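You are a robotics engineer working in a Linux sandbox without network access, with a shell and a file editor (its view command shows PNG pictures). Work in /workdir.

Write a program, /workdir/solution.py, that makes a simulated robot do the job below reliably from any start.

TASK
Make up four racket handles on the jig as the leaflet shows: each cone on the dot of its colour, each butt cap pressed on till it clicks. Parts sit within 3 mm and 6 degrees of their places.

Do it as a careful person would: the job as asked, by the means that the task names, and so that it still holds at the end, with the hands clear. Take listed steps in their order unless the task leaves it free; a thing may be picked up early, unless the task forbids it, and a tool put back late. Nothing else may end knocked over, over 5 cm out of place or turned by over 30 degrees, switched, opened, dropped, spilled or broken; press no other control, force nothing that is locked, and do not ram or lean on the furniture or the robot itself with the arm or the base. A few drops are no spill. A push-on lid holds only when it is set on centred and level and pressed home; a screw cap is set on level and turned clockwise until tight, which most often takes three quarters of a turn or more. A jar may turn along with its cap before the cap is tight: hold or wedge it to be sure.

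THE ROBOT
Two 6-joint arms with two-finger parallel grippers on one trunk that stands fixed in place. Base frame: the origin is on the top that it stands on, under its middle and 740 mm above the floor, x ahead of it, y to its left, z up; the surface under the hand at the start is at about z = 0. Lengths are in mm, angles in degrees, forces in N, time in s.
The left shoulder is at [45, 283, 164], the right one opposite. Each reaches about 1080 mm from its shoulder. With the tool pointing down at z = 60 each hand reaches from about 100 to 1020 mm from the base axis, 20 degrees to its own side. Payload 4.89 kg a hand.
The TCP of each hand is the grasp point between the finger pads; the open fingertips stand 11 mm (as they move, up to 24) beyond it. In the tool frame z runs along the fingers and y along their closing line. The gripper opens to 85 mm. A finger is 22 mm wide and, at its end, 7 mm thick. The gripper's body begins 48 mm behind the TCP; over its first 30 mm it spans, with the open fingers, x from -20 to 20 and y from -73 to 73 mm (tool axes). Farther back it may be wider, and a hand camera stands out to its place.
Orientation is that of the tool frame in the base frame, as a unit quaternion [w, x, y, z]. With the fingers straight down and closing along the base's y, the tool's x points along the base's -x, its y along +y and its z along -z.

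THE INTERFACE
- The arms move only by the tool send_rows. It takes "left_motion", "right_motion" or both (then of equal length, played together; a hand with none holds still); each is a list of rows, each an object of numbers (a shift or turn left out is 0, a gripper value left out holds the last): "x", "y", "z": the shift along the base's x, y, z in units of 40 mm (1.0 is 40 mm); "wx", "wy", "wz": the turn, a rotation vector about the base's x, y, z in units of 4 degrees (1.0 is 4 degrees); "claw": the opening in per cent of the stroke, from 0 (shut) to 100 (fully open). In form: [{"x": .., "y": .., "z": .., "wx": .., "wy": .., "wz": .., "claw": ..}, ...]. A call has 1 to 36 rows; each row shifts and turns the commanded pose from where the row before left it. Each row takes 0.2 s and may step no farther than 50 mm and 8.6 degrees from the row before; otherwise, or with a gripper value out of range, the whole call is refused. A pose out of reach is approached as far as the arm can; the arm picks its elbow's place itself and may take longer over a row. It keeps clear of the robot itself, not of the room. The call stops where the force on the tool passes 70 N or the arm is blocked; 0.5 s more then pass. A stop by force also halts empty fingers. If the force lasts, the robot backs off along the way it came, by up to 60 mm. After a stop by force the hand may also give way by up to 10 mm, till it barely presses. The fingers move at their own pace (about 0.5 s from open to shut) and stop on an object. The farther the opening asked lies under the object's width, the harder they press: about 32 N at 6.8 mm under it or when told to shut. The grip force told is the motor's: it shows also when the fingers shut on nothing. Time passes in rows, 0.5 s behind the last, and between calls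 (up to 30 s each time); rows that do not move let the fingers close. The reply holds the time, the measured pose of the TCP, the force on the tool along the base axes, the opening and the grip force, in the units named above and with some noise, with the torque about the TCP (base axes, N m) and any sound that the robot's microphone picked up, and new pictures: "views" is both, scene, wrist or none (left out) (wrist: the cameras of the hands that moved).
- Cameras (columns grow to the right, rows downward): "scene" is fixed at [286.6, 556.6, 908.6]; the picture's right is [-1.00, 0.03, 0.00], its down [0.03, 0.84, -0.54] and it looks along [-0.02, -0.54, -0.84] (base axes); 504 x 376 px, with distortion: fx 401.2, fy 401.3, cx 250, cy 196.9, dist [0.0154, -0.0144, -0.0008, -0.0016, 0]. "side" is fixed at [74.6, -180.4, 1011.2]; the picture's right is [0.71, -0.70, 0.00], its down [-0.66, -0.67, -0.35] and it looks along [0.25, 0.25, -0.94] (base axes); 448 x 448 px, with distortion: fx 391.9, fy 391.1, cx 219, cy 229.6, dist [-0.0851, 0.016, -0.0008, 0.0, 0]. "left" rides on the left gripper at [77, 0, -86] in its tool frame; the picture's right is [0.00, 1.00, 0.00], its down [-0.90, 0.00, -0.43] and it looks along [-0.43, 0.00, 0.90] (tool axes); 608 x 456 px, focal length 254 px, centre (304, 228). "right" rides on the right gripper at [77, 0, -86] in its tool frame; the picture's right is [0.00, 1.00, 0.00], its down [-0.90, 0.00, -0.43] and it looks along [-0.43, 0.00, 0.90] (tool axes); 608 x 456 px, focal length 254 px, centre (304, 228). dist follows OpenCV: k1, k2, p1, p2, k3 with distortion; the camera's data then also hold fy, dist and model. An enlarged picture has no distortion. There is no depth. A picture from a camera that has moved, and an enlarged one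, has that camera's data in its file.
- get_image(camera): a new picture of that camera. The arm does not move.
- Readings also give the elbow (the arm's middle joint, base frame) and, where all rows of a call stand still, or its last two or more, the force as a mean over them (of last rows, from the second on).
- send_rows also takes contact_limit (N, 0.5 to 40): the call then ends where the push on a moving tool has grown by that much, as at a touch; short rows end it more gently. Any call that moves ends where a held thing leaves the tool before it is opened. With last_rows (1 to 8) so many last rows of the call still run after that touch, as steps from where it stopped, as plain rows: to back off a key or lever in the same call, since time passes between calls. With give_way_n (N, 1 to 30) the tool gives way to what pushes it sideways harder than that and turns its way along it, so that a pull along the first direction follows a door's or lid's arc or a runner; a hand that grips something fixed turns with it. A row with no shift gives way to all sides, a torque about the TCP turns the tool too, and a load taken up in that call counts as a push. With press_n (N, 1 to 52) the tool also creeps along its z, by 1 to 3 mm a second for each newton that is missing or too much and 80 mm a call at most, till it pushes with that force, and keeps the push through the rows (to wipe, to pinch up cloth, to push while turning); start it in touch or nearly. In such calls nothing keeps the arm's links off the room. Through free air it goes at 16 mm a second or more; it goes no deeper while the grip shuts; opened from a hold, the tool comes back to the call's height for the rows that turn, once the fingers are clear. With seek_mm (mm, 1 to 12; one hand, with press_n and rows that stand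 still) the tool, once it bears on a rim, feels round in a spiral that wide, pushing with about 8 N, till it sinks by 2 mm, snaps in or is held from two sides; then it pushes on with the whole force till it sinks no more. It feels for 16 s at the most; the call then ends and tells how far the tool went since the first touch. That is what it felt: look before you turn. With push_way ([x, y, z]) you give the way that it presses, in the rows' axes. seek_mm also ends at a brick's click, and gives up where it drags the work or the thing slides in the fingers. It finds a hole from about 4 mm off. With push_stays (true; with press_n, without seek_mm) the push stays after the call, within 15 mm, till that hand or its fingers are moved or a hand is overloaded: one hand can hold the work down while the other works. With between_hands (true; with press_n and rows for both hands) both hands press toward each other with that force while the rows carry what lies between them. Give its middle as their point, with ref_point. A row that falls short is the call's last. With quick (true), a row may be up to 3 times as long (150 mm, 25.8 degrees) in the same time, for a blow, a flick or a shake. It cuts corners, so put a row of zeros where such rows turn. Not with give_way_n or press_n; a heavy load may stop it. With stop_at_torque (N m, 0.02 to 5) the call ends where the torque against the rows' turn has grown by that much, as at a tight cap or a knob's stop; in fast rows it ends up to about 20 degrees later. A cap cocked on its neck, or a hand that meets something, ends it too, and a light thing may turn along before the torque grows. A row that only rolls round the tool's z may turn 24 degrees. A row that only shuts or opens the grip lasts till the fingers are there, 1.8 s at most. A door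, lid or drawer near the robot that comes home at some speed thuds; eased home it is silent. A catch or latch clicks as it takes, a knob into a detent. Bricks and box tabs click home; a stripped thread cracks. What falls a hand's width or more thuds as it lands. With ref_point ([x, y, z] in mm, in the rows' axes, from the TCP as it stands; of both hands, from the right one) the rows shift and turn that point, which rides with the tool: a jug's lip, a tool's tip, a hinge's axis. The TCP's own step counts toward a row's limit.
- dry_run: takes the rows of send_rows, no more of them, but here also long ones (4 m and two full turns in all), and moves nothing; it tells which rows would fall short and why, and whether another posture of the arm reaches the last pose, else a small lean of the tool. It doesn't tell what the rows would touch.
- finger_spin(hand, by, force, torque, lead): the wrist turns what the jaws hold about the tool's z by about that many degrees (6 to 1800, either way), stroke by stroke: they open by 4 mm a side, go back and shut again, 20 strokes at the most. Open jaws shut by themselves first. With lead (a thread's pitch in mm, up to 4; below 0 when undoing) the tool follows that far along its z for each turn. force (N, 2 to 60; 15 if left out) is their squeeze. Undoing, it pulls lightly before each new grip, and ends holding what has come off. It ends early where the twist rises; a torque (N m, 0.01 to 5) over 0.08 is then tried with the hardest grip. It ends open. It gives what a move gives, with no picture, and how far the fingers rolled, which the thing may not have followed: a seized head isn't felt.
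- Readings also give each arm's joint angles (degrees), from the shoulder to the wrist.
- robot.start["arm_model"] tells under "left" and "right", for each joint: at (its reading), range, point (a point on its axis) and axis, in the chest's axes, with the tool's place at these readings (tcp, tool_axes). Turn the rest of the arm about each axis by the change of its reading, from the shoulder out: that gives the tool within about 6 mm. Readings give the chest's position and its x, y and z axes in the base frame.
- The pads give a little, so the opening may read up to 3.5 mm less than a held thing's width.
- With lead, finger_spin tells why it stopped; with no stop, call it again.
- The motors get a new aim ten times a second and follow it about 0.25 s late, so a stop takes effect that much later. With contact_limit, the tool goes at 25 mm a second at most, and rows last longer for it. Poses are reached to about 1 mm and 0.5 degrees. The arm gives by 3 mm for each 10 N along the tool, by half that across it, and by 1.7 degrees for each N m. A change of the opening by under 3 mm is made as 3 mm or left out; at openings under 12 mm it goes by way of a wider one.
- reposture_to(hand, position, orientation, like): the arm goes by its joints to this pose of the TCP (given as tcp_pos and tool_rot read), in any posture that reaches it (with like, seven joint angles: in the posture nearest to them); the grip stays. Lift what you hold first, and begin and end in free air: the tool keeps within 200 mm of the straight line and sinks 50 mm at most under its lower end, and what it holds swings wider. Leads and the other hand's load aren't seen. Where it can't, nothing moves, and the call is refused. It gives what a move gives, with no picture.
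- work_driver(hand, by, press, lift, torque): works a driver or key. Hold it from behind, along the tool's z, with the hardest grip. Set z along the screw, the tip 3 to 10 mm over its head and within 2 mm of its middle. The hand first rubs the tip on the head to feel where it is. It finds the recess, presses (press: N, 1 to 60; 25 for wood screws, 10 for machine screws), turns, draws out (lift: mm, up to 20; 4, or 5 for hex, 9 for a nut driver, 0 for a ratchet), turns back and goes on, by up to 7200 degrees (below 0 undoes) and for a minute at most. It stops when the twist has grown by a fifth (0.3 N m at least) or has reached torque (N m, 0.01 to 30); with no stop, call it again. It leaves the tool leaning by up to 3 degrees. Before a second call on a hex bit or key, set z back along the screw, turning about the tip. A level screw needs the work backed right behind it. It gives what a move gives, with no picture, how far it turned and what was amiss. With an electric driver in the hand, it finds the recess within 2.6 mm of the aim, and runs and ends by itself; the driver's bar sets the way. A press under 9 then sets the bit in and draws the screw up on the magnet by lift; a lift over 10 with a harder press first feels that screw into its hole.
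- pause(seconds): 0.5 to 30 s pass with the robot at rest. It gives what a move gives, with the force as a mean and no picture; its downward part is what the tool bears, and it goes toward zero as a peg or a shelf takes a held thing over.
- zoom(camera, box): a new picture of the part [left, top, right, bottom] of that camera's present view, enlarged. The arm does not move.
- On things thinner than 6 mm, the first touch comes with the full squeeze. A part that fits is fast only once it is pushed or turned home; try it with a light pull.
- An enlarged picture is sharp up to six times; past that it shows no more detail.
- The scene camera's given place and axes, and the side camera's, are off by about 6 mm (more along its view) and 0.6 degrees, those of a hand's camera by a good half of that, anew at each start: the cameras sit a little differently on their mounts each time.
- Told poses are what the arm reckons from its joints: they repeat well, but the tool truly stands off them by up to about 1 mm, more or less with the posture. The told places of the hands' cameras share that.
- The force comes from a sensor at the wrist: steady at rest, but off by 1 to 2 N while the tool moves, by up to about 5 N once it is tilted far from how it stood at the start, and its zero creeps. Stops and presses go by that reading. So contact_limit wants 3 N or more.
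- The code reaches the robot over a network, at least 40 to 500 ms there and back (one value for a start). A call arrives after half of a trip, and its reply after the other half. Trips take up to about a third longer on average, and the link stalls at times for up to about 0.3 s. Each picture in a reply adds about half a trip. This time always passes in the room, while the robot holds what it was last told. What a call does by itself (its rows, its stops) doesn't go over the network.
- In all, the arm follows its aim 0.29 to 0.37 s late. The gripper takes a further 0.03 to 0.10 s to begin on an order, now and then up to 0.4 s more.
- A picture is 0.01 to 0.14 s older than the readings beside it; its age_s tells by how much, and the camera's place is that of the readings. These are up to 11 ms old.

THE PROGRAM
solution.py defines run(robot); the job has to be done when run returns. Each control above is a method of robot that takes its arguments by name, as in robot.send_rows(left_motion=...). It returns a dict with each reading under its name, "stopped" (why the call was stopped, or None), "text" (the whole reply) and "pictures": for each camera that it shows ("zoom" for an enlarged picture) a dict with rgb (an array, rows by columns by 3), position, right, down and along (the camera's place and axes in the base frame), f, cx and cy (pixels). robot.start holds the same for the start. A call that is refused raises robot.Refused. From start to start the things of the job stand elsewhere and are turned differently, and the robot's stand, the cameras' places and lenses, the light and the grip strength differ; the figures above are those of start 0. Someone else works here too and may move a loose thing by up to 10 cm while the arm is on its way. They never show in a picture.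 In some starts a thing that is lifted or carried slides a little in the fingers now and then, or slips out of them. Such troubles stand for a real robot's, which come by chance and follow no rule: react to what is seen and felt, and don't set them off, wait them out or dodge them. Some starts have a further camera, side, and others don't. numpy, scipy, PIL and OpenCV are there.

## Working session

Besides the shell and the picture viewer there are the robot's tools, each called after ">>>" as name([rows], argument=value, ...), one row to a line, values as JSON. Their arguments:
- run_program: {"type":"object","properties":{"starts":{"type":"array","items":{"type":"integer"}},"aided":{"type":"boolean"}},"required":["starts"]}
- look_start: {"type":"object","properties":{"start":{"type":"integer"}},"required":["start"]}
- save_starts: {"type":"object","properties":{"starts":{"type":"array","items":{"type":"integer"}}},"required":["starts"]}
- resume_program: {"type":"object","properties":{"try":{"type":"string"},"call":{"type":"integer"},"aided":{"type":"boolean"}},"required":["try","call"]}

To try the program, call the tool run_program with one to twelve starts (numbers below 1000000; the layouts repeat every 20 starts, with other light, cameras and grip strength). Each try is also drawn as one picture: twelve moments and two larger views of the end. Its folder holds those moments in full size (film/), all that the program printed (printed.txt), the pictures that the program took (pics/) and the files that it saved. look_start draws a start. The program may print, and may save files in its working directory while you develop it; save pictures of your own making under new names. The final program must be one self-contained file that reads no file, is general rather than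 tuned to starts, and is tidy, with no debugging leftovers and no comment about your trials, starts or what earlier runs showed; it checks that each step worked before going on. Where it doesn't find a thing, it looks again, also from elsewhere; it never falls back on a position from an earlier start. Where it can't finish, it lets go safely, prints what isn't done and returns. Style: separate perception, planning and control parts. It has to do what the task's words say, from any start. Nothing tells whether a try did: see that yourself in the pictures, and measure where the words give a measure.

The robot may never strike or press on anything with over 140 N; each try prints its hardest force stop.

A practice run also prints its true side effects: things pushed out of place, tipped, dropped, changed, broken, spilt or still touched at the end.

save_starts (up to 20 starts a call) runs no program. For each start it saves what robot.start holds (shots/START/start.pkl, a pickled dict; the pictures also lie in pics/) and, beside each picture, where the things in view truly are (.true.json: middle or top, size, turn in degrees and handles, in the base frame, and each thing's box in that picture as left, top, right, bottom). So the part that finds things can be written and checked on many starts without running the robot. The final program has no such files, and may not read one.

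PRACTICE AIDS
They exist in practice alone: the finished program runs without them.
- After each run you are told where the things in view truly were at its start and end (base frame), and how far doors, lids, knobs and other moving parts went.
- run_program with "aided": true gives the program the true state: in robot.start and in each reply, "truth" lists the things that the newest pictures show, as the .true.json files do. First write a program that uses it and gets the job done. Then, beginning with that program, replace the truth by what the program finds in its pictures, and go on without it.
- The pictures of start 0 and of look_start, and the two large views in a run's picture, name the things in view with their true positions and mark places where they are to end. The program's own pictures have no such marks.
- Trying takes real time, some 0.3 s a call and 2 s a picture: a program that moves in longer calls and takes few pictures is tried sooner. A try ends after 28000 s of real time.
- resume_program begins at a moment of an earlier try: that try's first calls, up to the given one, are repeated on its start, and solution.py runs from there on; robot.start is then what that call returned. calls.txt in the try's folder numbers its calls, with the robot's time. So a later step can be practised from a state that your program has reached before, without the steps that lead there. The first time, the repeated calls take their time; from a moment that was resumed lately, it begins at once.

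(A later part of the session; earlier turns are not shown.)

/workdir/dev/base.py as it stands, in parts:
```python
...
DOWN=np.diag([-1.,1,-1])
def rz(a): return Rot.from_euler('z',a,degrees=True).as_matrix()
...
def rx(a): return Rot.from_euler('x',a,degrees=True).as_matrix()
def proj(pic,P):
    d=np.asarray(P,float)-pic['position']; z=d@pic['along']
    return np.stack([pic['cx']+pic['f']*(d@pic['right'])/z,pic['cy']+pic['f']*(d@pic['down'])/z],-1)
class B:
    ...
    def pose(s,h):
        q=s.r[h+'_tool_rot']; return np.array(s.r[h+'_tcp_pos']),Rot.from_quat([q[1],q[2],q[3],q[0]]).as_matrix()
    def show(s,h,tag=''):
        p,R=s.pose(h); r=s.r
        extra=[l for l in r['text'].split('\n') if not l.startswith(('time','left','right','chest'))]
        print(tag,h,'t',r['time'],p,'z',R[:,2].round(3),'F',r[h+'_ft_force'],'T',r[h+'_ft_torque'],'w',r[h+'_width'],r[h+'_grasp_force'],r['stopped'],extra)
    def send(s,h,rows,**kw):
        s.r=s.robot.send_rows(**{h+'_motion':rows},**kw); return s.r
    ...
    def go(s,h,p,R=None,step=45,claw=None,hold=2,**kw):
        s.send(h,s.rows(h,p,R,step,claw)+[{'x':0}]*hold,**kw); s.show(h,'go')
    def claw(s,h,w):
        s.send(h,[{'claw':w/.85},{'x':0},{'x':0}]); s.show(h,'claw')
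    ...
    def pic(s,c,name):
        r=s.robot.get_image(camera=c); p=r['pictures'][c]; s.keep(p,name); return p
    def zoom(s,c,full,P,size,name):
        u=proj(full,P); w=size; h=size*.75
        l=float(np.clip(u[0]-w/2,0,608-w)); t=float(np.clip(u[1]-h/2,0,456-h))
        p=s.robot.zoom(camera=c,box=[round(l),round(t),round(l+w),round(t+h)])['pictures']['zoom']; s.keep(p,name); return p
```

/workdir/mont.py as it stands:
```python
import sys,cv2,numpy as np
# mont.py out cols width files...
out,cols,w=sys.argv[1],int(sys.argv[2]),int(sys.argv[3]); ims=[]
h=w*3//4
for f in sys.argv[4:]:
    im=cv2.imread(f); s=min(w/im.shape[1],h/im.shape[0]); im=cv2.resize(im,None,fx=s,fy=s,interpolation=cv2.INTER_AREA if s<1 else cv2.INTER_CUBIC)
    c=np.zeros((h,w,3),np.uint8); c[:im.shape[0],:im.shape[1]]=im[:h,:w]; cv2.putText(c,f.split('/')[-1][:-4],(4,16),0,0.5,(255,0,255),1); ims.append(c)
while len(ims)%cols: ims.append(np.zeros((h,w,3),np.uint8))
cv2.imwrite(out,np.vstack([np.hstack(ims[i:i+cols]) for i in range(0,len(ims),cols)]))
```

```bash
cd /workdir && cat > dev/truth.py <<'E'
import json,glob,pickle,numpy as np
def truth(s):
    th={}
    for f in glob.glob(f'/workdir/shots/{s%20}/pics/*.true.json'):
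        for t in json.load(open(f))['things']: th[(t['name'],tuple(t['centre']))]=t
    out={}
    for (n,_),t in th.items(): out.setdefault(n,[]).append(t)
    return out
OV={15:'008_start15',**{s:f'009_start{s}' for s in (2,4,7,10,12,14,17,18)},}
def L(r,n): return pickle.load(open(f'/workdir/runs/{r}/{n}.pkl','rb'))
E
python3 - <<'E'
import sys; sys.path.insert(0,'dev')
from truth import *; from base import *
tiles=[]
for s,r in OV.items():
    T=truth(s); row=[]
    for h in ['left','right']:
        p=L(r,'o_'+h)['pic']
        X,Y=np.meshgrid(np.arange(-60,620,3.),np.arange(-600,760,3.),indexing='ij')
        u=(proj(p,np.stack([X,Y,0*X],-1))-.5).astype(np.float32)
        im=cv2.remap(np.ascontiguousarray(p['rgb'][...,::-1]),u[...,0],u[...,1],cv2.INTER_LINEAR)[::-1,::-1].copy()
        for y in (600,700): im[::3,int((760-y)/3)]=(255,0,255)
        cv2.putText(im,f'{s}{h[0]}',(5,220),0,.6,(255,0,255),2)
        tiles.append(im)
    p=L(r,'o_right1')['pic']; j=T['handle jig'][0]; d=np.array([np.cos(np.radians(j['yaw'])),np.sin(np.radians(j['yaw']))])
    rgb=p['rgb']; hsv=cv2.cvtColor(rgb,cv2.COLOR_RGB2HSV); o=[]
    for k in (-1.5,-.5,.5,1.5,0):
        c=np.array(j['centre'][:2])+d*70*k
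        a=np.linspace(0,6.28,12); u=proj(p,np.c_[c[0]+(10 if k else 3)*np.cos(a),c[1]+10*np.sin(a),26+0*a]).astype(int)
        ok=(u[:,0]<608)&(u[:,1]<456)&(u.min(1)>=0)
        o.append(tuple(int(v) for v in np.median(rgb[u[ok,1],u[ok,0]],0)) if ok.any() else None)
    print(s,o,np.median(rgb.reshape(-1,3),0))
tiles+= [tiles[0]*0]*2
cv2.imwrite('v/a.png',np.vstack([np.hstack(tiles[i:i+4]) for i in range(0,20,4)]))
E
```

```text
15 [(67, 147, 58), (150, 52, 46), (41, 74, 124), (166, 140, 29), (71, 69, 67)] [161. 143. 108.]
2 [None, None, None, None, None] [157. 144. 112.]
4 [None, (130, 46, 38), (50, 76, 121), (175, 149, 47), (74, 72, 71)] [126. 111.  82.]
7 [(52, 141, 49), (162, 57, 52), (58, 96, 155), (182, 161, 66), (84, 85, 85)] [125. 116.  92.]
10 [(43, 116, 37), (142, 44, 38), (54, 90, 149), (193, 165, 54), (74, 74, 75)] [150. 134. 104.]
12 [(54, 142, 42), (180, 57, 47), (63, 103, 157), None, (91, 89, 83)] [157. 139.  98.]
14 [(56, 148, 48), (174, 59, 51), (66, 103, 164), (216, 183, 67), (94, 90, 87)] [169. 149. 112.]
17 [None, None, (51, 92, 151), (191, 162, 41), (76, 74, 76)] [162. 143. 110.]
18 [(52, 142, 51), (161, 58, 53), (58, 95, 153), (185, 162, 58), (80, 82, 84)] [138. 128.  99.]
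```

View /workdir/v/a.png

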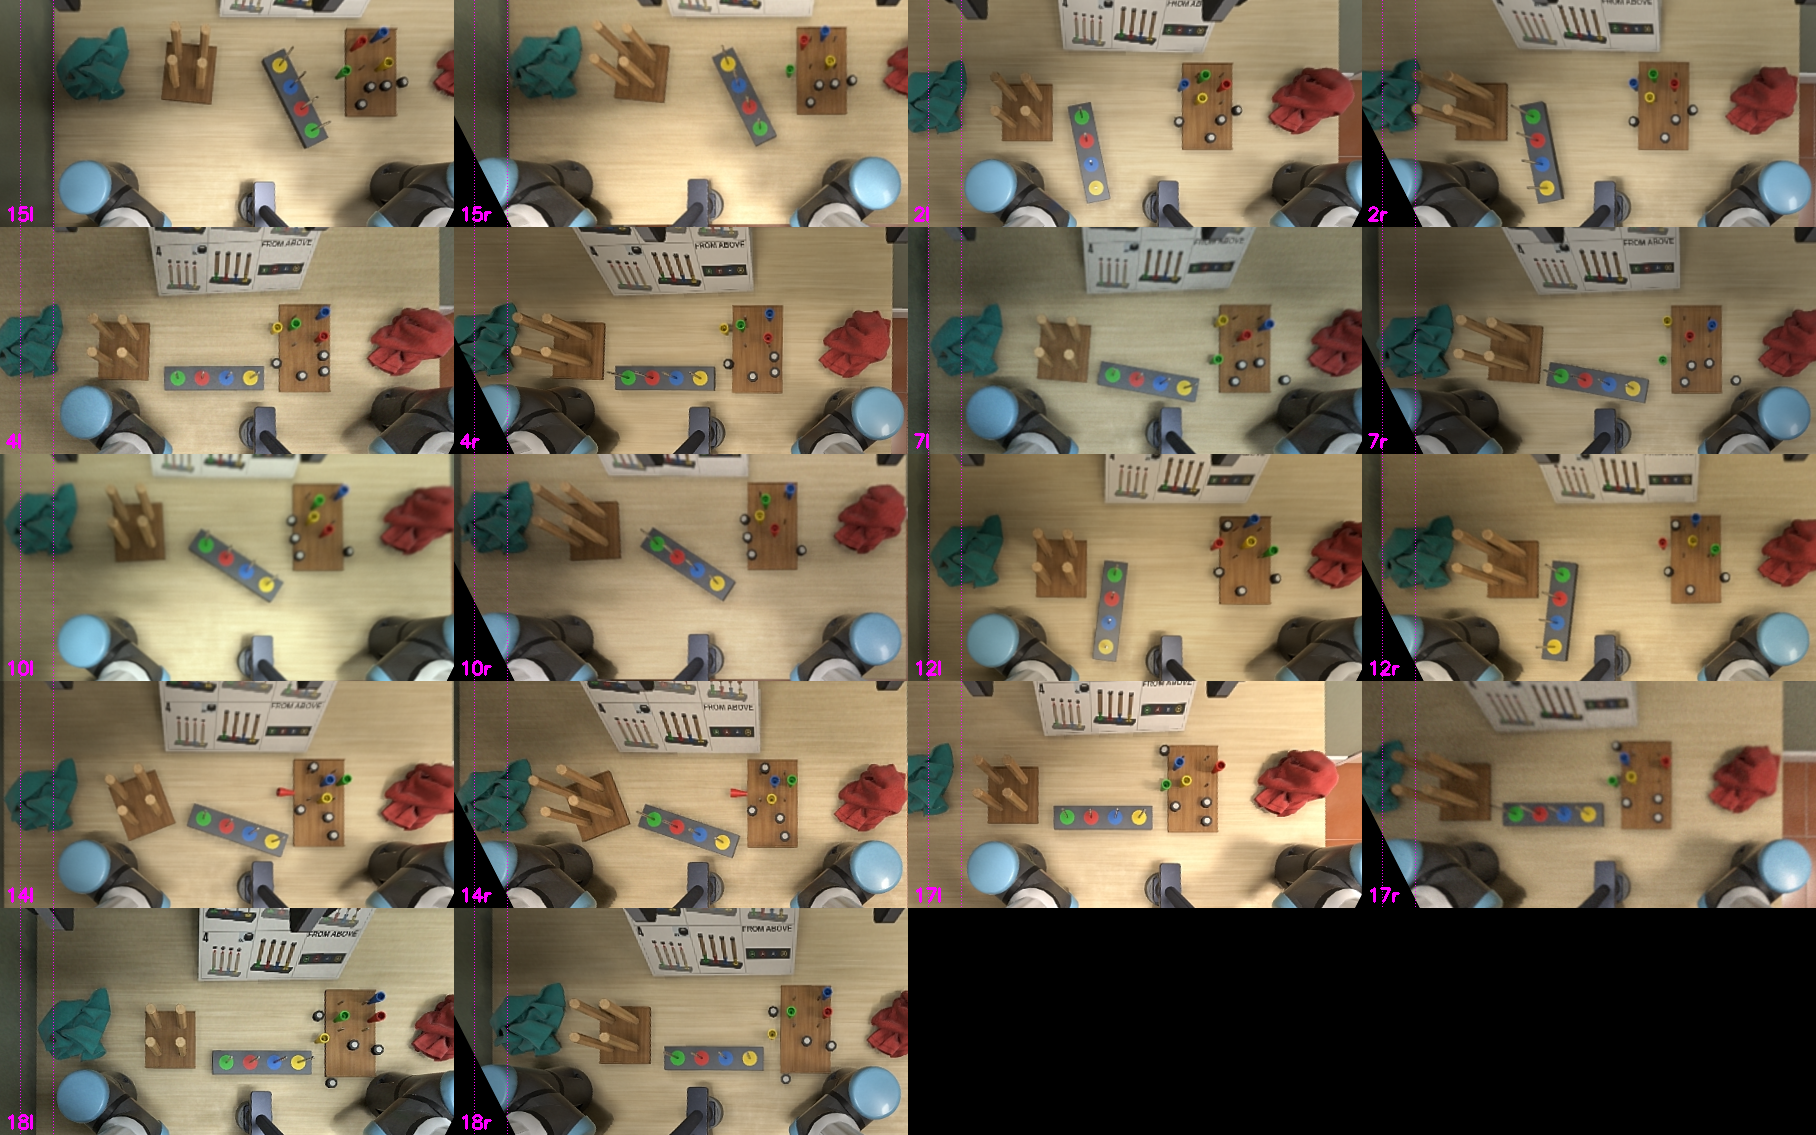

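```bash
cd /workdir && cat dev/base.py > solution.py; cat >> solution.py <<'E'
def run(robot):
    b=B(robot); show=b.show; quiet=lambda *a:None; b.show=quiet
    b.go('right',[336,-200,250],DOWN); b.go('left',[370,309,260],DOWN,claw=42)
    for k,u in [('x',.2/40),('z',.2/40),('wx',.1/4),('wz',.1/4)]:
        o=[]
        for i in range(12):
            b.send('right',[{k:u}]); p,R=b.pose('right'); o.append(np.r_[p,np.degrees(Rot.from_matrix(R@DOWN).as_rotvec())])
        o=np.array(o); print(k,o[:,{'x':0,'z':2,'wx':3,'wz':5}[k]], o[:,1] if k=='wx' else '')
    def exact(h,p,R):
        b.go(h,p,R); b.go(h,p,R)
    def down(h,dz,lim,step=5,**kw):
        n=int(np.ceil(dz/step)); b.send(h,[{'z':-dz/n/40}]*n,contact_limit=lim,**kw); show(h,'down')
    off={'right':np.array([-.7,-1.1,0]),'left':np.array([0,.4,0])}
    h='right'; o=off[h]
    exact(h,o+[308,-238,130],DOWN); b.claw(h,42); b.go(h,o+[308,-238,65],DOWN,step=20); b.claw(h,0); show(h,'held')
    b.go(h,[308,-238,200],DOWN); exact(h,o+[260,110,190],DOWN); f=b.pic(h,'c0'); b.zoom(h,f,[260,110,160],110,'c0z')
    down(h,30,6); down(h,70,6); down(h,15,6,1); b.claw(h,42); b.go(h,[260,110,180],DOWN); f=b.pic(h,'c1'); b.zoom(h,f,[260,110,70],130,'c1z')
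    b.go(h,[300,-200,250],DOWN)
    h='left'; o=off[h]
    exact(h,o+[370,309,220],DOWN); f=b.pic(h,'h0'); b.zoom(h,f,[370,309,120],150,'h0z'); b.go(h,o+[370,309,148],DOWN,step=20); b.claw(h,0); show(h,'held')
    b.go(h,[370,309,320],DOWN); b.go(h,[260,110,320],DOWN); exact(h,o+[260,110,276],DOWN); f=b.pic(h,'h1'); b.zoom(h,f,[260,110,230],220,'h1z')
    down(h,30,6); down(h,25,6); down(h,25,6,1); b.claw(h,42); b.go(h,[260,110,290],DOWN); f=b.pic(h,'h2'); b.zoom(h,f,[260,110,200],150,'h2z')
    b.go(h,[330,330,300],DOWN)
    h='right'; o=off[h]; R=rz(-2)@DOWN
    exact(h,o+[414,-211,110],R); b.go(h,o+[414,-211,34],R,step=20); b.claw(h,0); show(h,'held')
    b.go(h,[414,-211,300],R); exact(h,o+[260,110,296],DOWN); f=b.pic(h,'k0'); b.zoom(h,f,[260,110,250],130,'k0z')
    exact(h,o+[260,110,250],DOWN); down(h,25,6,1)
    for n in (10,20,30,40,50):
        b.send(h,[{'x':0}]*8,press_n=n); show(h,f'press{n}'); 
    print(b.r['text'])
    b.claw(h,42); b.go(h,[260,110,300],DOWN); f=b.pic(h,'k1'); b.zoom(h,f,[260,110,215],110,'k1z')
E
```

```text
(no output)
```

>>> run_program(starts=[0])

```text
start 0: the program ran to its end; ended at 178 s after 109 calls; force stops 0; side effects: none; picture: runs/010_start0/film.png
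truly, at the start (base frame, mm): handle jig middle [260.0, 75.0, 61.0], turned -90.0 degrees; handle cone middle [416.0, -161.0, 33.0], turned 6.0 degrees; wooden handle middle [290.0, 381.0, 83.0], turned 90.0 degrees; handle cone middle [308.0, -238.0, 33.0], turned 64.0 degrees; wooden handle middle [290.0, 309.0, 83.0], turned 90.0 degrees; handle cone middle [337.0, -106.0, 25.0], turned -144.0 degrees; wooden handle middle [370.0, 381.0, 83.0], turned 90.0 degrees; handle cone middle [336.0, -162.0, 33.0], turned 124.0 degrees; wooden handle middle [370.0, 309.0, 83.0], turned 90.0 degrees; butt cap middle [246.0, -143.0, 16.0], turned -72.0 degrees; butt cap middle [244.0, -264.0, 16.0], turned -162.0 degrees; butt cap middle [414.0, -211.0, 16.0], turned -2.0 degrees; butt cap middle [402.0, -261.0, 16.0], turned 74.0 degrees; handle leaflet middle [607.0, 71.0, 133.0], turned -89.0 degrees; cone board middle [351.0, -200.0, 17.0], turned -91.0 degrees; red t-shirt middle [367.0, -494.0, 32.0], its own corners (two of the hem, then the upper outer ends) [[446.0, -490.0, 1.0], [374.0, -498.0, 1.0], [318.0, -396.0, 1.0], [422.0, -571.0, 1.0]], the middle of its top edge [283.0, -472.0, 5.0], 21% lying open
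truly, at the end (base frame, mm): handle jig middle [260.0, 75.0, 61.0], turned -90.0 degrees; handle cone middle [417.0, -160.0, 33.0], turned 4.0 degrees; wooden handle middle [290.0, 381.0, 83.0], turned 90.0 degrees; handle cone middle [260.0, 111.0, 51.0], turned 76.0 degrees; wooden handle middle [290.0, 309.0, 83.0], turned 90.0 degrees; handle cone middle [337.0, -106.0, 25.0], turned -144.0 degrees; wooden handle middle [370.0, 381.0, 83.0], turned 90.0 degrees; handle cone middle [336.0, -162.0, 33.0], turned 124.0 degrees; wooden handle middle [260.0, 110.0, 139.0], turned 90.0 degrees; butt cap middle [246.0, -143.0, 16.0], turned -72.0 degrees; butt cap middle [244.0, -264.0, 16.0], turned -162.0 degrees; butt cap middle [260.0, 110.0, 211.0], turned 0.0 degrees; butt cap middle [402.0, -261.0, 16.0], turned 74.0 degrees; handle board middle [330.0, 345.0, 22.0], turned -90.0 degrees; handle leaflet middle [607.0, 71.0, 133.0], turned -89.0 degrees; towel middle [355.0, 629.0, 22.0], its own corners [[264.0, 612.0, 4.0], [318.0, 678.0, 4.0], [304.0, 713.0, 13.0], [484.0, 538.0, 10.0]], 25% lying open
e []
down left t 125.2 [260.8 110.6 203.8] z [-0.01  0.   -1.  ] F [0.3, 0.0, 1.4] T [0.06, 0.06, 0.01] w 24.1 32.1 stopped in row 22 (left hand): the force on the tool changed by as much as was asked; the commanded pose now lies on the row's line, as far along as the tool got ["stopped in row 22 (left hand): the force on the tool changed by as much as was asked; the commanded pose now lies on the row's line, as far along as the tool got"]
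held right t 141.4 [ 414.3 -211.7   38.9] z [ 0.    0.01 -1.  ] F [-1.6, -2.8, 14.8] T [0.36, -0.09, 0.01] w 29.2 31.5 None []
down right t 158.6 [259.7 109.6 235.2] z [-0.  0. -1.] F [-0.4, 1.5, 1.6] T [-0.2, -0.09, -0.02] w 29.2 31.6 stopped in row 21 (right hand): the force on the tool changed by as much as was asked; the commanded pose now lies on the row's line, as far along as the tool got ["stopped in row 21 (right hand): the force on the tool changed by as much as was asked; the commanded pose now lies on the row's line, as far along as the tool got"]
press10 right t 161.2 [259.7 109.9 234.7] z [ 0.  0. -1.] F [-0.6, 1.1, 9.7] T [-0.14, -0.1, -0.02] w 29.2 32.0 None []
press20 right t 163.8 [259.8 109.9 233.8] z [ 0.01  0.01 -1.  ] F [-0.4, 1.2, 19.9] T [-0.02, -0.18, -0.02] w 29.2 32.0 None ['heard: snap']
press30 right t 166.6 [260.  110.5 232.2] z [ 0.01  0.01 -1.  ] F [-0.3, 0.2, 29.2] T [-0.09, -0.06, -0.01] w 29.2 32.1 None []
press40 right t 169.2 [260.2 110.2 217.5] z [ 0.01  0.01 -1.  ] F [-0.8, -0.4, 30.7] T [-0.11, -0.09, 0.0] w 28.9 31.6 None []
press50 right t 171.9 [260.3 110.8 188. ] z [ 0.    0.01 -1.  ] F [-1.0, -1.1, 38.2] T [-0.26, 0.08, -0.02] w 26.8 30.5 None []
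time: 171.9
left_tcp_pos: [329.7, 329.7, 300.0]
left_tool_rot: [0.002, 0.0, 1.0, -0.002]
left_ft_force: [-0.2, -1.2, -0.2]
left_mean force: [-0.12, -1.04, -0.22]
left_ft_torque: [0.19, -0.06, 0.01]
left_width: 41.6
left_grasp_force: 0.0
left_joint angles: [-9.8, -34.5, 0.0, 120.5, 86.1, 89.8, -9.8]
left_elbow: [-175.9, 372.2, 513.9]
right_tcp_pos: [260.3, 110.8, 188.0]
right_tool_rot: [0.002, 0.002, 1.0, 0.003]
right_ft_force: [-1.0, -1.1, 38.2]
right_mean force: [-0.34, 0.1, 30.25]
right_ft_torque: [-0.26, 0.08, -0.02]
right_width: 26.8
right_grasp_force: 30.5
right_joint angles: [55.6, 12.0, 0.0, 100.6, 112.9, 89.9, 55.9]
right_elbow: [103.9, -343.0, 580.1]
right joints allow a turn about the tool's z of: [120.0, -230.0]
chest position: [0.0, -0.0, 163.8]
chest axes: [[1.0, 0.0, 0.0003], [0.0, 1.0, 0.0001], [-0.0003, -0.0001, 1.0]]
```

```bash
cd /workdir/runs/010_start0 && cut -c1-175 printed.txt | head -18; python3 ../../mont.py ../../v/a.png 4 480 c0.png c0z.png c1z.png h0z.png h1.png h1z.png h2.png h2z.png k0.png k0z.png k1.png k1z.png
```

```text
x [336.1 336.1 336.1 337.6 337.5 337.5 337.5 337.5 338.4 338.3 338.3 338.3] 
z [249.7 251.  250.9 250.9 250.9 250.9 251.8 251.7 251.7 251.7 251.7 252.4] 
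wx [0.   0.   0.   0.46 0.46 0.46 0.46 0.46 1.03 1.03 1.03 1.03] [-199.4 -199.4 -199.4 -199.6 -199.5 -199.5 -199.5 -199.5 -199.7 -199.6 -199.6 -199.6]
wz [0.   0.   0.   0.46 0.46 0.46 0.46 0.46 1.03 1.03 1.03 1.03] 
held right t 74.5 [ 307.3 -239.1   65.8] z [-0.01 -0.01 -1.  ] F [-0.7, 0.6, -0.6] T [-0.08, -0.11, -0.02] w 26.0 31.4 None []
down right t 84.6 [259.2 109.  159.9] z [ 0.  0. -1.] F [-1.4, 0.8, 0.9] T [-0.09, -0.11, 0.0] w 25.2 32.1 None []
down right t 87.3 [259.1 109.1 125.4] z [ 0.  0. -1.] F [-1.0, 1.5, -0.8] T [-0.12, -0.07, -0.03] w 25.2 32.1 stopped in row 9 (right hand): the force on the tool changed by a
down right t 89.6 [259.1 109.2 121.3] z [ 0.  0. -1.] F [-0.9, 1.8, 0.1] T [-0.18, -0.09, -0.02] w 25.2 31.8 stopped in row 7 (right hand): the force on the tool changed by as
held left t 106.2 [370.2 309.1 147.7] z [ 0.  0. -1.] F [0.4, 0.3, 1.0] T [0.03, 0.04, 0.0] w 24.1 32.0 None []
down left t 117.7 [260.1 110.4 246.6] z [-0.  0. -1.] F [1.1, -0.2, 0.8] T [0.04, -0.17, 0.0] w 24.1 31.8 None []
down left t 119.8 [260.5 110.4 221.7] z [-0.01  0.   -1.  ] F [0.2, -0.5, 0.0] T [0.09, -0.03, 0.01] w 24.1 31.3 None []
down left t 125.2 [260.8 110.6 203.8] z [-0.01  0.   -1.  ] F [0.3, 0.0, 1.4] T [0.06, 0.06, 0.01] w 24.1 32.1 stopped in row 22 (left hand): the force on the tool changed by 
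held right t 141.4 [ 414.3 -211.7   38.9] z [ 0.    0.01 -1.  ] F [-1.6, -2.8, 14.8] T [0.36, -0.09, 0.01] w 29.2 31.5 None []
down right t 158.6 [259.7 109.6 235.2] z [-0.  0. -1.] F [-0.4, 1.5, 1.6] T [-0.2, -0.09, -0.02] w 29.2 31.6 stopped in row 21 (right hand): the force on the tool changed by a
press10 right t 161.2 [259.7 109.9 234.7] z [ 0.  0. -1.] F [-0.6, 1.1, 9.7] T [-0.14, -0.1, -0.02] w 29.2 32.0 None []
press20 right t 163.8 [259.8 109.9 233.8] z [ 0.01  0.01 -1.  ] F [-0.4, 1.2, 19.9] T [-0.02, -0.18, -0.02] w 29.2 32.0 None ['heard: snap']
press30 right t 166.6 [260.  110.5 232.2] z [ 0.01  0.01 -1.  ] F [-0.3, 0.2, 29.2] T [-0.09, -0.06, -0.01] w 29.2 32.1 None []
press40 right t 169.2 [260.2 110.2 217.5] z [ 0.01  0.01 -1.  ] F [-0.8, -0.4, 30.7] T [-0.11, -0.09, 0.0] w 28.9 31.6 None []
```

View /workdir/v/a.png

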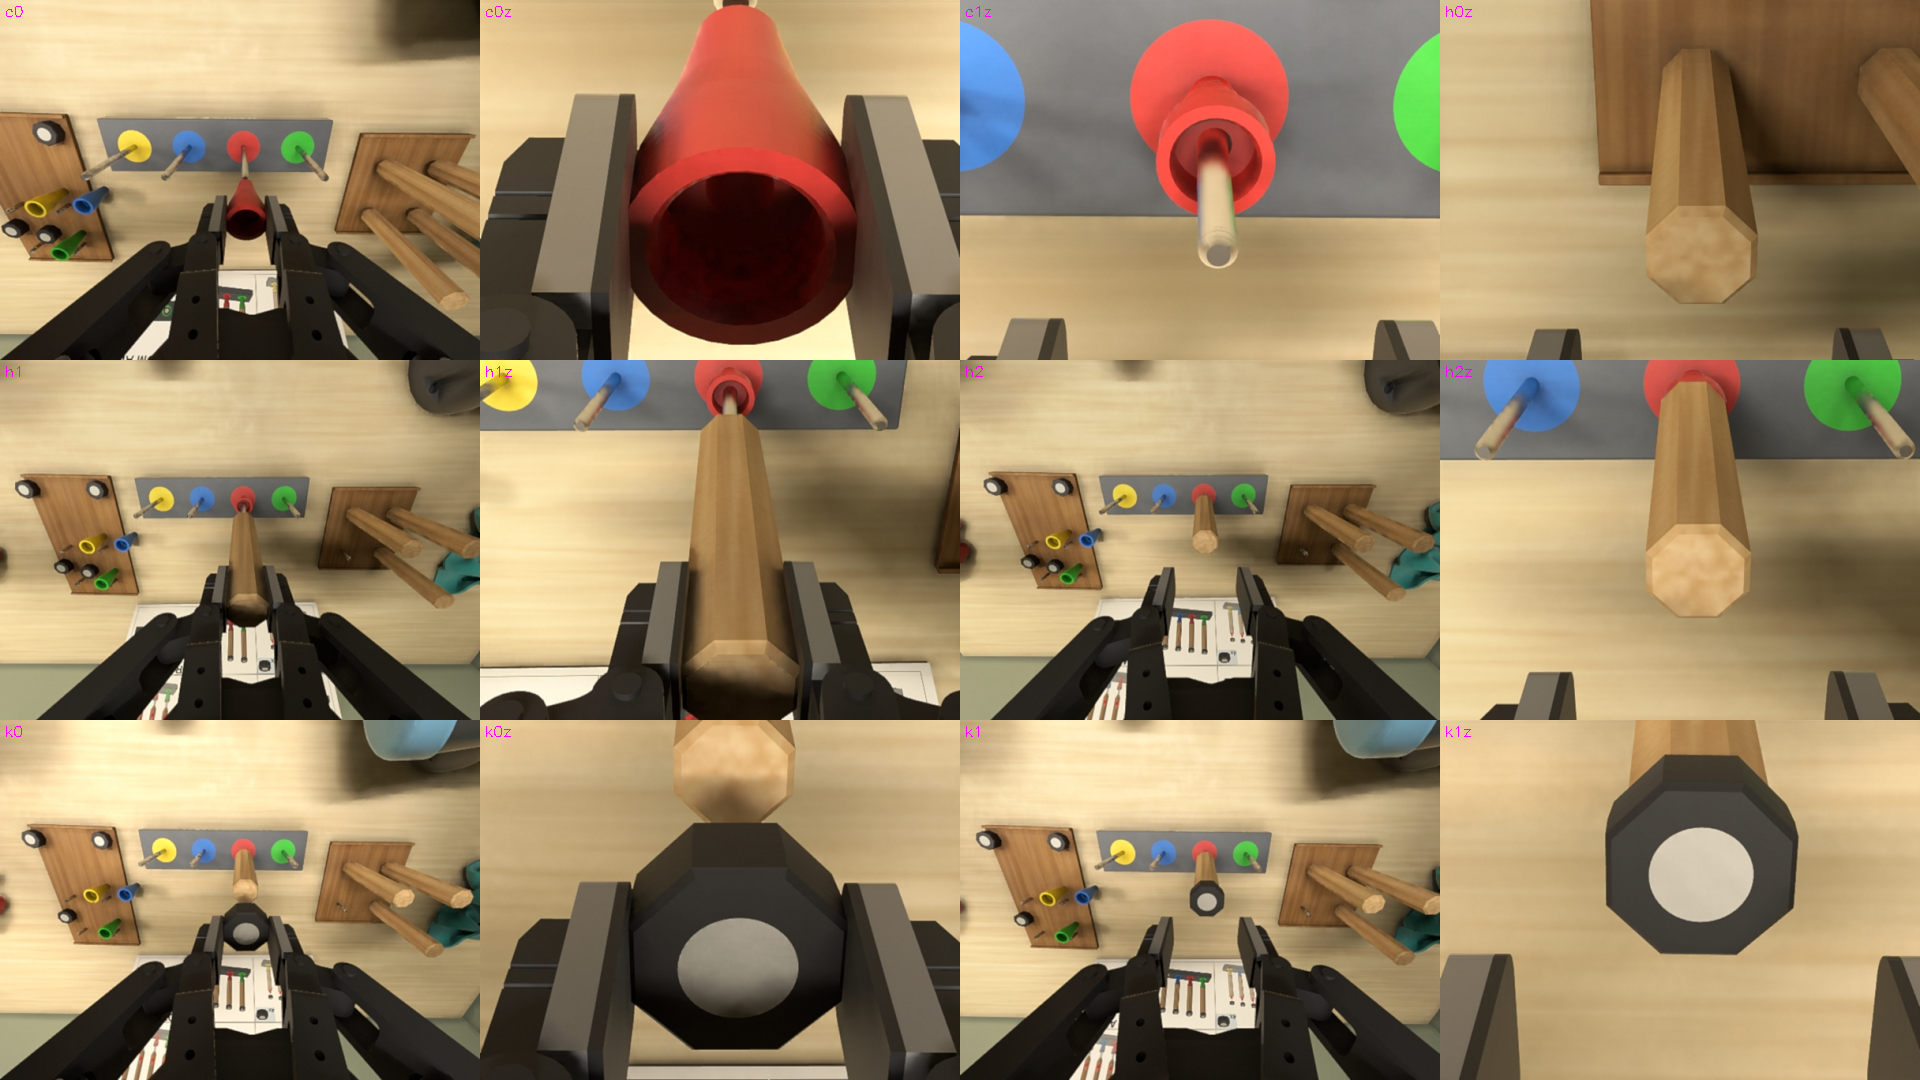

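```bash
cd /workdir && cat dev/base.py > solution.py; cat >> solution.py <<'E'
def run(robot):
    b=B(robot); show=b.show; quiet=lambda *a:None; b.show=quiet
    b.go('right',[336,-200,250],DOWN); b.go('left',[370,260,300],DOWN,claw=42)
    def exact(h,p,R):
        b.go(h,p,R); b.go(h,p,R)
    off={'right':np.array([-.7,-1.1,0]),'left':np.array([0,.4,0])}
    h='right'; o=off[h]
    exact(h,o+[308,-238,130],DOWN); b.claw(h,42); b.go(h,o+[308,-238,65],DOWN,step=20); b.claw(h,0)
    b.go(h,[308,-238,200],DOWN); b.go(h,[380,-100,300],rz(90)@DOWN)
    b.go('left',[380,60,300],rx(-65)@rz(-90)@DOWN); f=b.pic('left','s0'); b.zoom('left',f,[380,-100,265],102,'cone_side')
    b.go('left',[370,260,300],DOWN)
    b.go(h,[300,-100,250],DOWN);exact(h,o+[260,110,190],DOWN)
    for i in range(26):
        b.send(h,[{'z':-1/40}]*4); r=b.r; print(r['right_tcp_pos'],r['right_ft_force'],r['right_ft_torque'],r['right_width'])
        if i in (12,18): f=b.pic(h,f'd{i}')
        if r['right_ft_force'][2]>15: break
    b.claw(h,42); b.go(h,[260,110,200],DOWN)
    R=rz(18)@DOWN
    exact(h,o+[246,-143,150],R); b.go(h,o+[246,-143,38],R,step=20); b.claw(h,0); show(h,'held')
    b.go(h,[246,-143,200],R); b.go(h,[380,-100,290],rz(90)@DOWN)
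    b.go('left',[380,60,300],rx(-65)@rz(-90)@DOWN); f=b.pic('left','s1'); b.zoom('left',f,[380,-100,265],102,'cap_side')
E
```

```text
(no output)
```

>>> run_program(starts=[0])

```text
start 0: the program ran to its end; ended at 112 s after 55 calls; force stops 0; side effects: hj cap0 is still touched; picture: runs/011_start0/film.png
truly, at the start (base frame, mm): handle jig middle [260.0, 75.0, 61.0], turned -90.0 degrees; handle cone middle [416.0, -161.0, 33.0], turned 6.0 degrees; wooden handle middle [290.0, 381.0, 83.0], turned 90.0 degrees; handle cone middle [308.0, -238.0, 33.0], turned 64.0 degrees; wooden handle middle [290.0, 309.0, 83.0], turned 90.0 degrees; handle cone middle [337.0, -106.0, 25.0], turned -144.0 degrees; wooden handle middle [370.0, 381.0, 83.0], turned 90.0 degrees; handle cone middle [336.0, -162.0, 33.0], turned 124.0 degrees; wooden handle middle [370.0, 309.0, 83.0], turned 90.0 degrees; butt cap middle [246.0, -143.0, 16.0], turned -72.0 degrees; butt cap middle [244.0, -264.0, 16.0], turned -162.0 degrees; butt cap middle [414.0, -211.0, 16.0], turned -2.0 degrees; butt cap middle [402.0, -261.0, 16.0], turned 74.0 degrees; handle leaflet middle [607.0, 71.0, 133.0], turned -89.0 degrees; cone board middle [351.0, -200.0, 17.0], turned -91.0 degrees; red t-shirt middle [367.0, -494.0, 32.0], its own corners (two of the hem, then the upper outer ends) [[446.0, -490.0, 1.0], [374.0, -498.0, 1.0], [318.0, -396.0, 1.0], [422.0, -571.0, 1.0]], the middle of its top edge [283.0, -472.0, 5.0], 21% lying open
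truly, at the end (base frame, mm): handle jig middle [260.0, 75.0, 61.0], turned -90.0 degrees; handle cone middle [416.0, -161.0, 33.0], turned 6.0 degrees; wooden handle middle [290.0, 381.0, 83.0], turned 90.0 degrees; handle cone middle [260.0, 110.0, 51.0], turned 65.0 degrees; wooden handle middle [290.0, 309.0, 83.0], turned 90.0 degrees; handle cone middle [337.0, -106.0, 25.0], turned -144.0 degrees; wooden handle middle [370.0, 381.0, 83.0], turned 90.0 degrees; handle cone middle [336.0, -162.0, 33.0], turned 124.0 degrees; wooden handle middle [370.0, 309.0, 83.0], turned 90.0 degrees; butt cap middle [380.0, -99.0, 266.0], turned 0.0 degrees; butt cap middle [244.0, -264.0, 16.0], turned -162.0 degrees; butt cap middle [414.0, -211.0, 16.0], turned -2.0 degrees; butt cap middle [402.0, -261.0, 16.0], turned 74.0 degrees; cone board middle [351.0, -200.0, 17.0], turned -91.0 degrees; handle leaflet middle [607.0, 71.0, 133.0], turned -89.0 degrees; handle board middle [330.0, 345.0, 22.0], turned -90.0 degrees
[259.9, 108.9, 186.0] [-1.1, 0.8, -0.8] [-0.13, -0.16, -0.01] 25.6
[260.0, 108.7, 181.9] [-0.6, 0.5, -0.3] [-0.1, -0.11, -0.01] 25.6
[259.6, 108.9, 177.8] [-0.6, 0.2, -1.2] [-0.06, -0.1, 0.0] 25.6
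[259.4, 109.1, 174.1] [-3.4, 3.5, 0.8] [0.05, 0.07, 0.0] 25.6
[259.7, 109.1, 170.6] [-2.7, 2.4, 1.5] [0.01, 0.08, -0.01] 25.6
[259.7, 109.3, 166.4] [-3.3, 2.0, 1.6] [-0.04, 0.02, -0.01] 25.6
[259.3, 109.1, 163.0] [-2.1, 3.4, 1.6] [-0.05, -0.02, -0.01] 25.6
[259.4, 109.5, 158.5] [-3.1, 1.6, 1.0] [0.01, 0.09, -0.02] 25.6
[259.3, 109.3, 155.1] [-2.5, 3.3, 0.3] [0.11, -0.04, 0.0] 25.6
[259.4, 109.5, 150.1] [-2.9, 2.0, 1.2] [-0.03, 0.06, -0.01] 25.6
[259.7, 109.2, 147.3] [-4.0, 4.3, 1.5] [0.03, 0.06, 0.02] 25.6
[259.3, 109.4, 143.3] [-4.4, 5.1, 1.8] [-0.12, 0.01, 0.01] 25.6
[259.2, 109.1, 139.6] [-4.7, 3.6, 1.4] [-0.01, 0.01, 0.0] 25.6
[259.4, 109.3, 135.4] [-4.5, 4.5, 1.8] [-0.08, -0.03, 0.0] 25.6
[259.2, 109.2, 130.9] [-4.2, 5.6, 1.5] [-0.14, -0.03, 0.0] 25.6
[259.3, 109.4, 127.3] [-3.9, 4.1, 2.2] [0.02, 0.03, 0.0] 25.6
[259.6, 109.4, 123.4] [-3.7, 4.2, 1.5] [0.02, 0.07, -0.01] 25.6
[259.4, 109.4, 119.1] [-4.2, 4.2, 1.0] [0.0, 0.01, 0.0] 25.6
[259.2, 109.3, 115.7] [-4.6, 3.8, 1.6] [-0.04, 0.0, 0.01] 25.6
[259.3, 109.5, 111.3] [-4.8, 4.2, 1.2] [-0.06, -0.04, 0.0] 25.6
[259.1, 109.4, 107.2] [-4.0, 4.1, 1.7] [0.05, 0.02, 0.0] 25.6
[259.3, 109.3, 103.3] [-3.7, 4.3, 1.9] [-0.01, 0.03, 0.02] 25.6
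[259.1, 109.6, 98.8] [-4.3, 5.1, 2.0] [-0.09, -0.02, 0.01] 25.6
[259.0, 109.3, 94.9] [-4.3, 4.9, 2.5] [-0.06, -0.03, 0.02] 25.6
[259.2, 109.5, 91.2] [-4.8, 4.4, 1.3] [-0.13, -0.04, 0.0] 25.6
[259.3, 109.4, 87.1] [-4.4, 3.5, 1.4] [-0.03, 0.02, 0.01] 25.6
held right t 100.3 [ 244.8 -144.5   39.2] z [-0. -0. -1.] F [-0.3, 0.7, 0.1] T [-0.12, -0.05, -0.01] w 29.2 31.7 None []
```

```bash
cd /workdir && ls && ls dev runs runs/011_start0 && cat dev/base.py && cat dev/kin.py && cat dev/truth.py && cat mont.py
```

```text
dev
mont.py
pics
runs
shots
solution.py
start0
tab.py
v
dev:
base.py
cal0_left.npy
cal0_right.npy
geo1.py
geo2.py
geo3.py
geo4.py
kin.py
truth.py

runs:
002_start1
003_start0
004_start0
005_start0
006_start0
007_start15
008_start15
009_start10
009_start12
009_start14
009_start17
009_start18
009_start2
009_start4
009_start7
010_start0
011_start0

runs/011_start0:
calls.txt
cap_side.pkl
cap_side.png
cone_side.pkl
cone_side.png
d12.pkl
d12.png
d18.pkl
d18.png
film
film.png
pics
printed.txt
s0.pkl
s0.png
s1.pkl
s1.png
solution.py
import numpy as np, pickle, cv2
from scipy.spatial.transform import Rotation as Rot
np.set_printoptions(precision=2,suppress=True,linewidth=160)
DOWN=np.diag([-1.,1,-1])
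def rz(a): return Rot.from_euler('z',a,degrees=True).as_matrix()
def ry(a): return Rot.from_euler('y',a,degrees=True).as_matrix()
def rx(a): return Rot.from_euler('x',a,degrees=True).as_matrix()
def proj(pic,P):
    d=np.asarray(P,float)-pic['position']; z=d@pic['along']
    return np.stack([pic['cx']+pic['f']*(d@pic['right'])/z,pic['cy']+pic['f']*(d@pic['down'])/z],-1)
class B:
    def __init__(s,robot):
        s.robot=robot; s.r=robot.start; s.n=0
    def pose(s,h):
        q=s.r[h+'_tool_rot']; return np.array(s.r[h+'_tcp_pos']),Rot.from_quat([q[1],q[2],q[3],q[0]]).as_matrix()
    def show(s,h,tag=''):
        p,R=s.pose(h); r=s.r
        extra=[l for l in r['text'].split('\n') if not l.startswith(('time','left','right','chest'))]
        print(tag,h,'t',r['time'],p,'z',R[:,2].round(3),'F',r[h+'_ft_force'],'T',r[h+'_ft_torque'],'w',r[h+'_width'],r[h+'_grasp_force'],r['stopped'],extra)
    def send(s,h,rows,**kw):
        s.r=s.robot.send_rows(**{h+'_motion':rows},**kw); return s.r
    def rows(s,h,p,R,step=45,claw=None):
        p0,R0=s.pose(h); R=R0 if R is None else R
        d=np.array(p)-p0; w=np.degrees(Rot.from_matrix(R@R0.T).as_rotvec())
        n=int(max(np.ceil(np.linalg.norm(d)/step),np.ceil(np.linalg.norm(w)/8),1))
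        row=dict(x=d[0]/n/40,y=d[1]/n/40,z=d[2]/n/40,wx=w[0]/n/4,wy=w[1]/n/4,wz=w[2]/n/4)
        if claw is not None: row['claw']=claw/.85
        return [row]*n
    def go(s,h,p,R=None,step=45,claw=None,hold=2,**kw):
        s.send(h,s.rows(h,p,R,step,claw)+[{'x':0}]*hold,**kw); s.show(h,'go')
    def claw(s,h,w):
        s.send(h,[{'claw':w/.85},{'x':0},{'x':0}]); s.show(h,'claw')
    def keep(s,pic,name):
        pickle.dump(dict(pic=pic,r={k:v for k,v in s.r.items() if k!='pictures'}),open(name+'.pkl','wb')); cv2.imwrite(name+'.png',pic['rgb'][...,::-1])
    def pic(s,c,name):
        r=s.robot.get_image(camera=c); p=r['pictures'][c]; s.keep(p,name); return p
    def zoom(s,c,full,P,size,name):
        u=proj(full,P); w=size; h=size*.75
        l=float(np.clip(u[0]-w/2,0,608-w)); t=float(np.clip(u[1]-h/2,0,456-h))
        p=s.robot.zoom(camera=c,box=[round(l),round(t),round(l+w),round(t+h)])['pictures']['zoom']; s.keep(p,name); return p
import numpy as np
from scipy.spatial.transform import Rotation as Rot
class Kin:
    def __init__(s,m,chest):
        s.use=[0,1,3,4,5,6]
        s.at=np.array(m['at'])[s.use]; s.rng=np.array(m['range'])[s.use]
        s.pt=np.array(m['point'])[s.use]+chest; s.ax=np.array(m['axis'])[s.use]; s.ax/=np.linalg.norm(s.ax,axis=1)[:,None]
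        s.tcp=np.array(m['tcp'])+chest; s.R=np.array(m['tool_axes']).T
    def fk(s,q):
        R=np.eye(3); t=np.zeros(3); P=[];A=[]
        for p,a,d in zip(s.pt,s.ax,np.radians(q-s.at)):
            P.append(R@p+t); A.append(R@a)
            Q=Rot.from_rotvec(a*d).as_matrix(); t=t+R@(p-Q@p); R=R@Q
        return R@s.tcp+t,R@s.R,np.array(P),np.array(A)
    def ik(s,p,R,q):
        q=np.array(q,float)
        for i in range(100):
            x,Rr,P,A=s.fk(q)
            e=np.r_[p-x,200*Rot.from_matrix(R@Rr.T).as_rotvec()]
            if np.linalg.norm(e)<.05: return q
            J=np.r_[np.cross(A,x-P).T,200*A.T]
            d=np.degrees(np.linalg.solve(J.T@J+25*np.eye(6),J.T@e)); q+=d*min(1,15/np.abs(d).max())
        return None
import json,glob,pickle,numpy as np
def truth(s):
    th={}
    for f in glob.glob(f'/workdir/shots/{s%20}/pics/*.true.json'):
        for t in json.load(open(f))['things']: th[(t['name'],tuple(t['centre']))]=t
    out={}
    for (n,_),t in th.items(): out.setdefault(n,[]).append(t)
    return out
OV={15:'008_start15',**{s:f'009_start{s}' for s in (2,4,7,10,12,14,17,18)},}
def L(r,n): return pickle.load(open(f'/workdir/runs/{r}/{n}.pkl','rb'))
import sys,cv2,numpy as np
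# mont.py out cols width files...
out,cols,w=sys.argv[1],int(sys.argv[2]),int(sys.argv[3]); ims=[]
h=w*3//4
for f in sys.argv[4:]:
    im=cv2.imread(f); s=min(w/im.shape[1],h/im.shape[0]); im=cv2.resize(im,None,fx=s,fy=s,interpolation=cv2.INTER_AREA if s<1 else cv2.INTER_CUBIC)
    c=np.zeros((h,w,3),np.uint8); c[:im.shape[0],:im.shape[1]]=im[:h,:w]; cv2.putText(c,f.split('/')[-1][:-4],(4,16),0,0.5,(255,0,255),1); ims.append(c)
while len(ims)%cols: ims.append(np.zeros((h,w,3),np.uint8))
cv2.imwrite(out,np.vstack([np.hstack(ims[i:i+cols]) for i in range(0,len(ims),cols)]))
```

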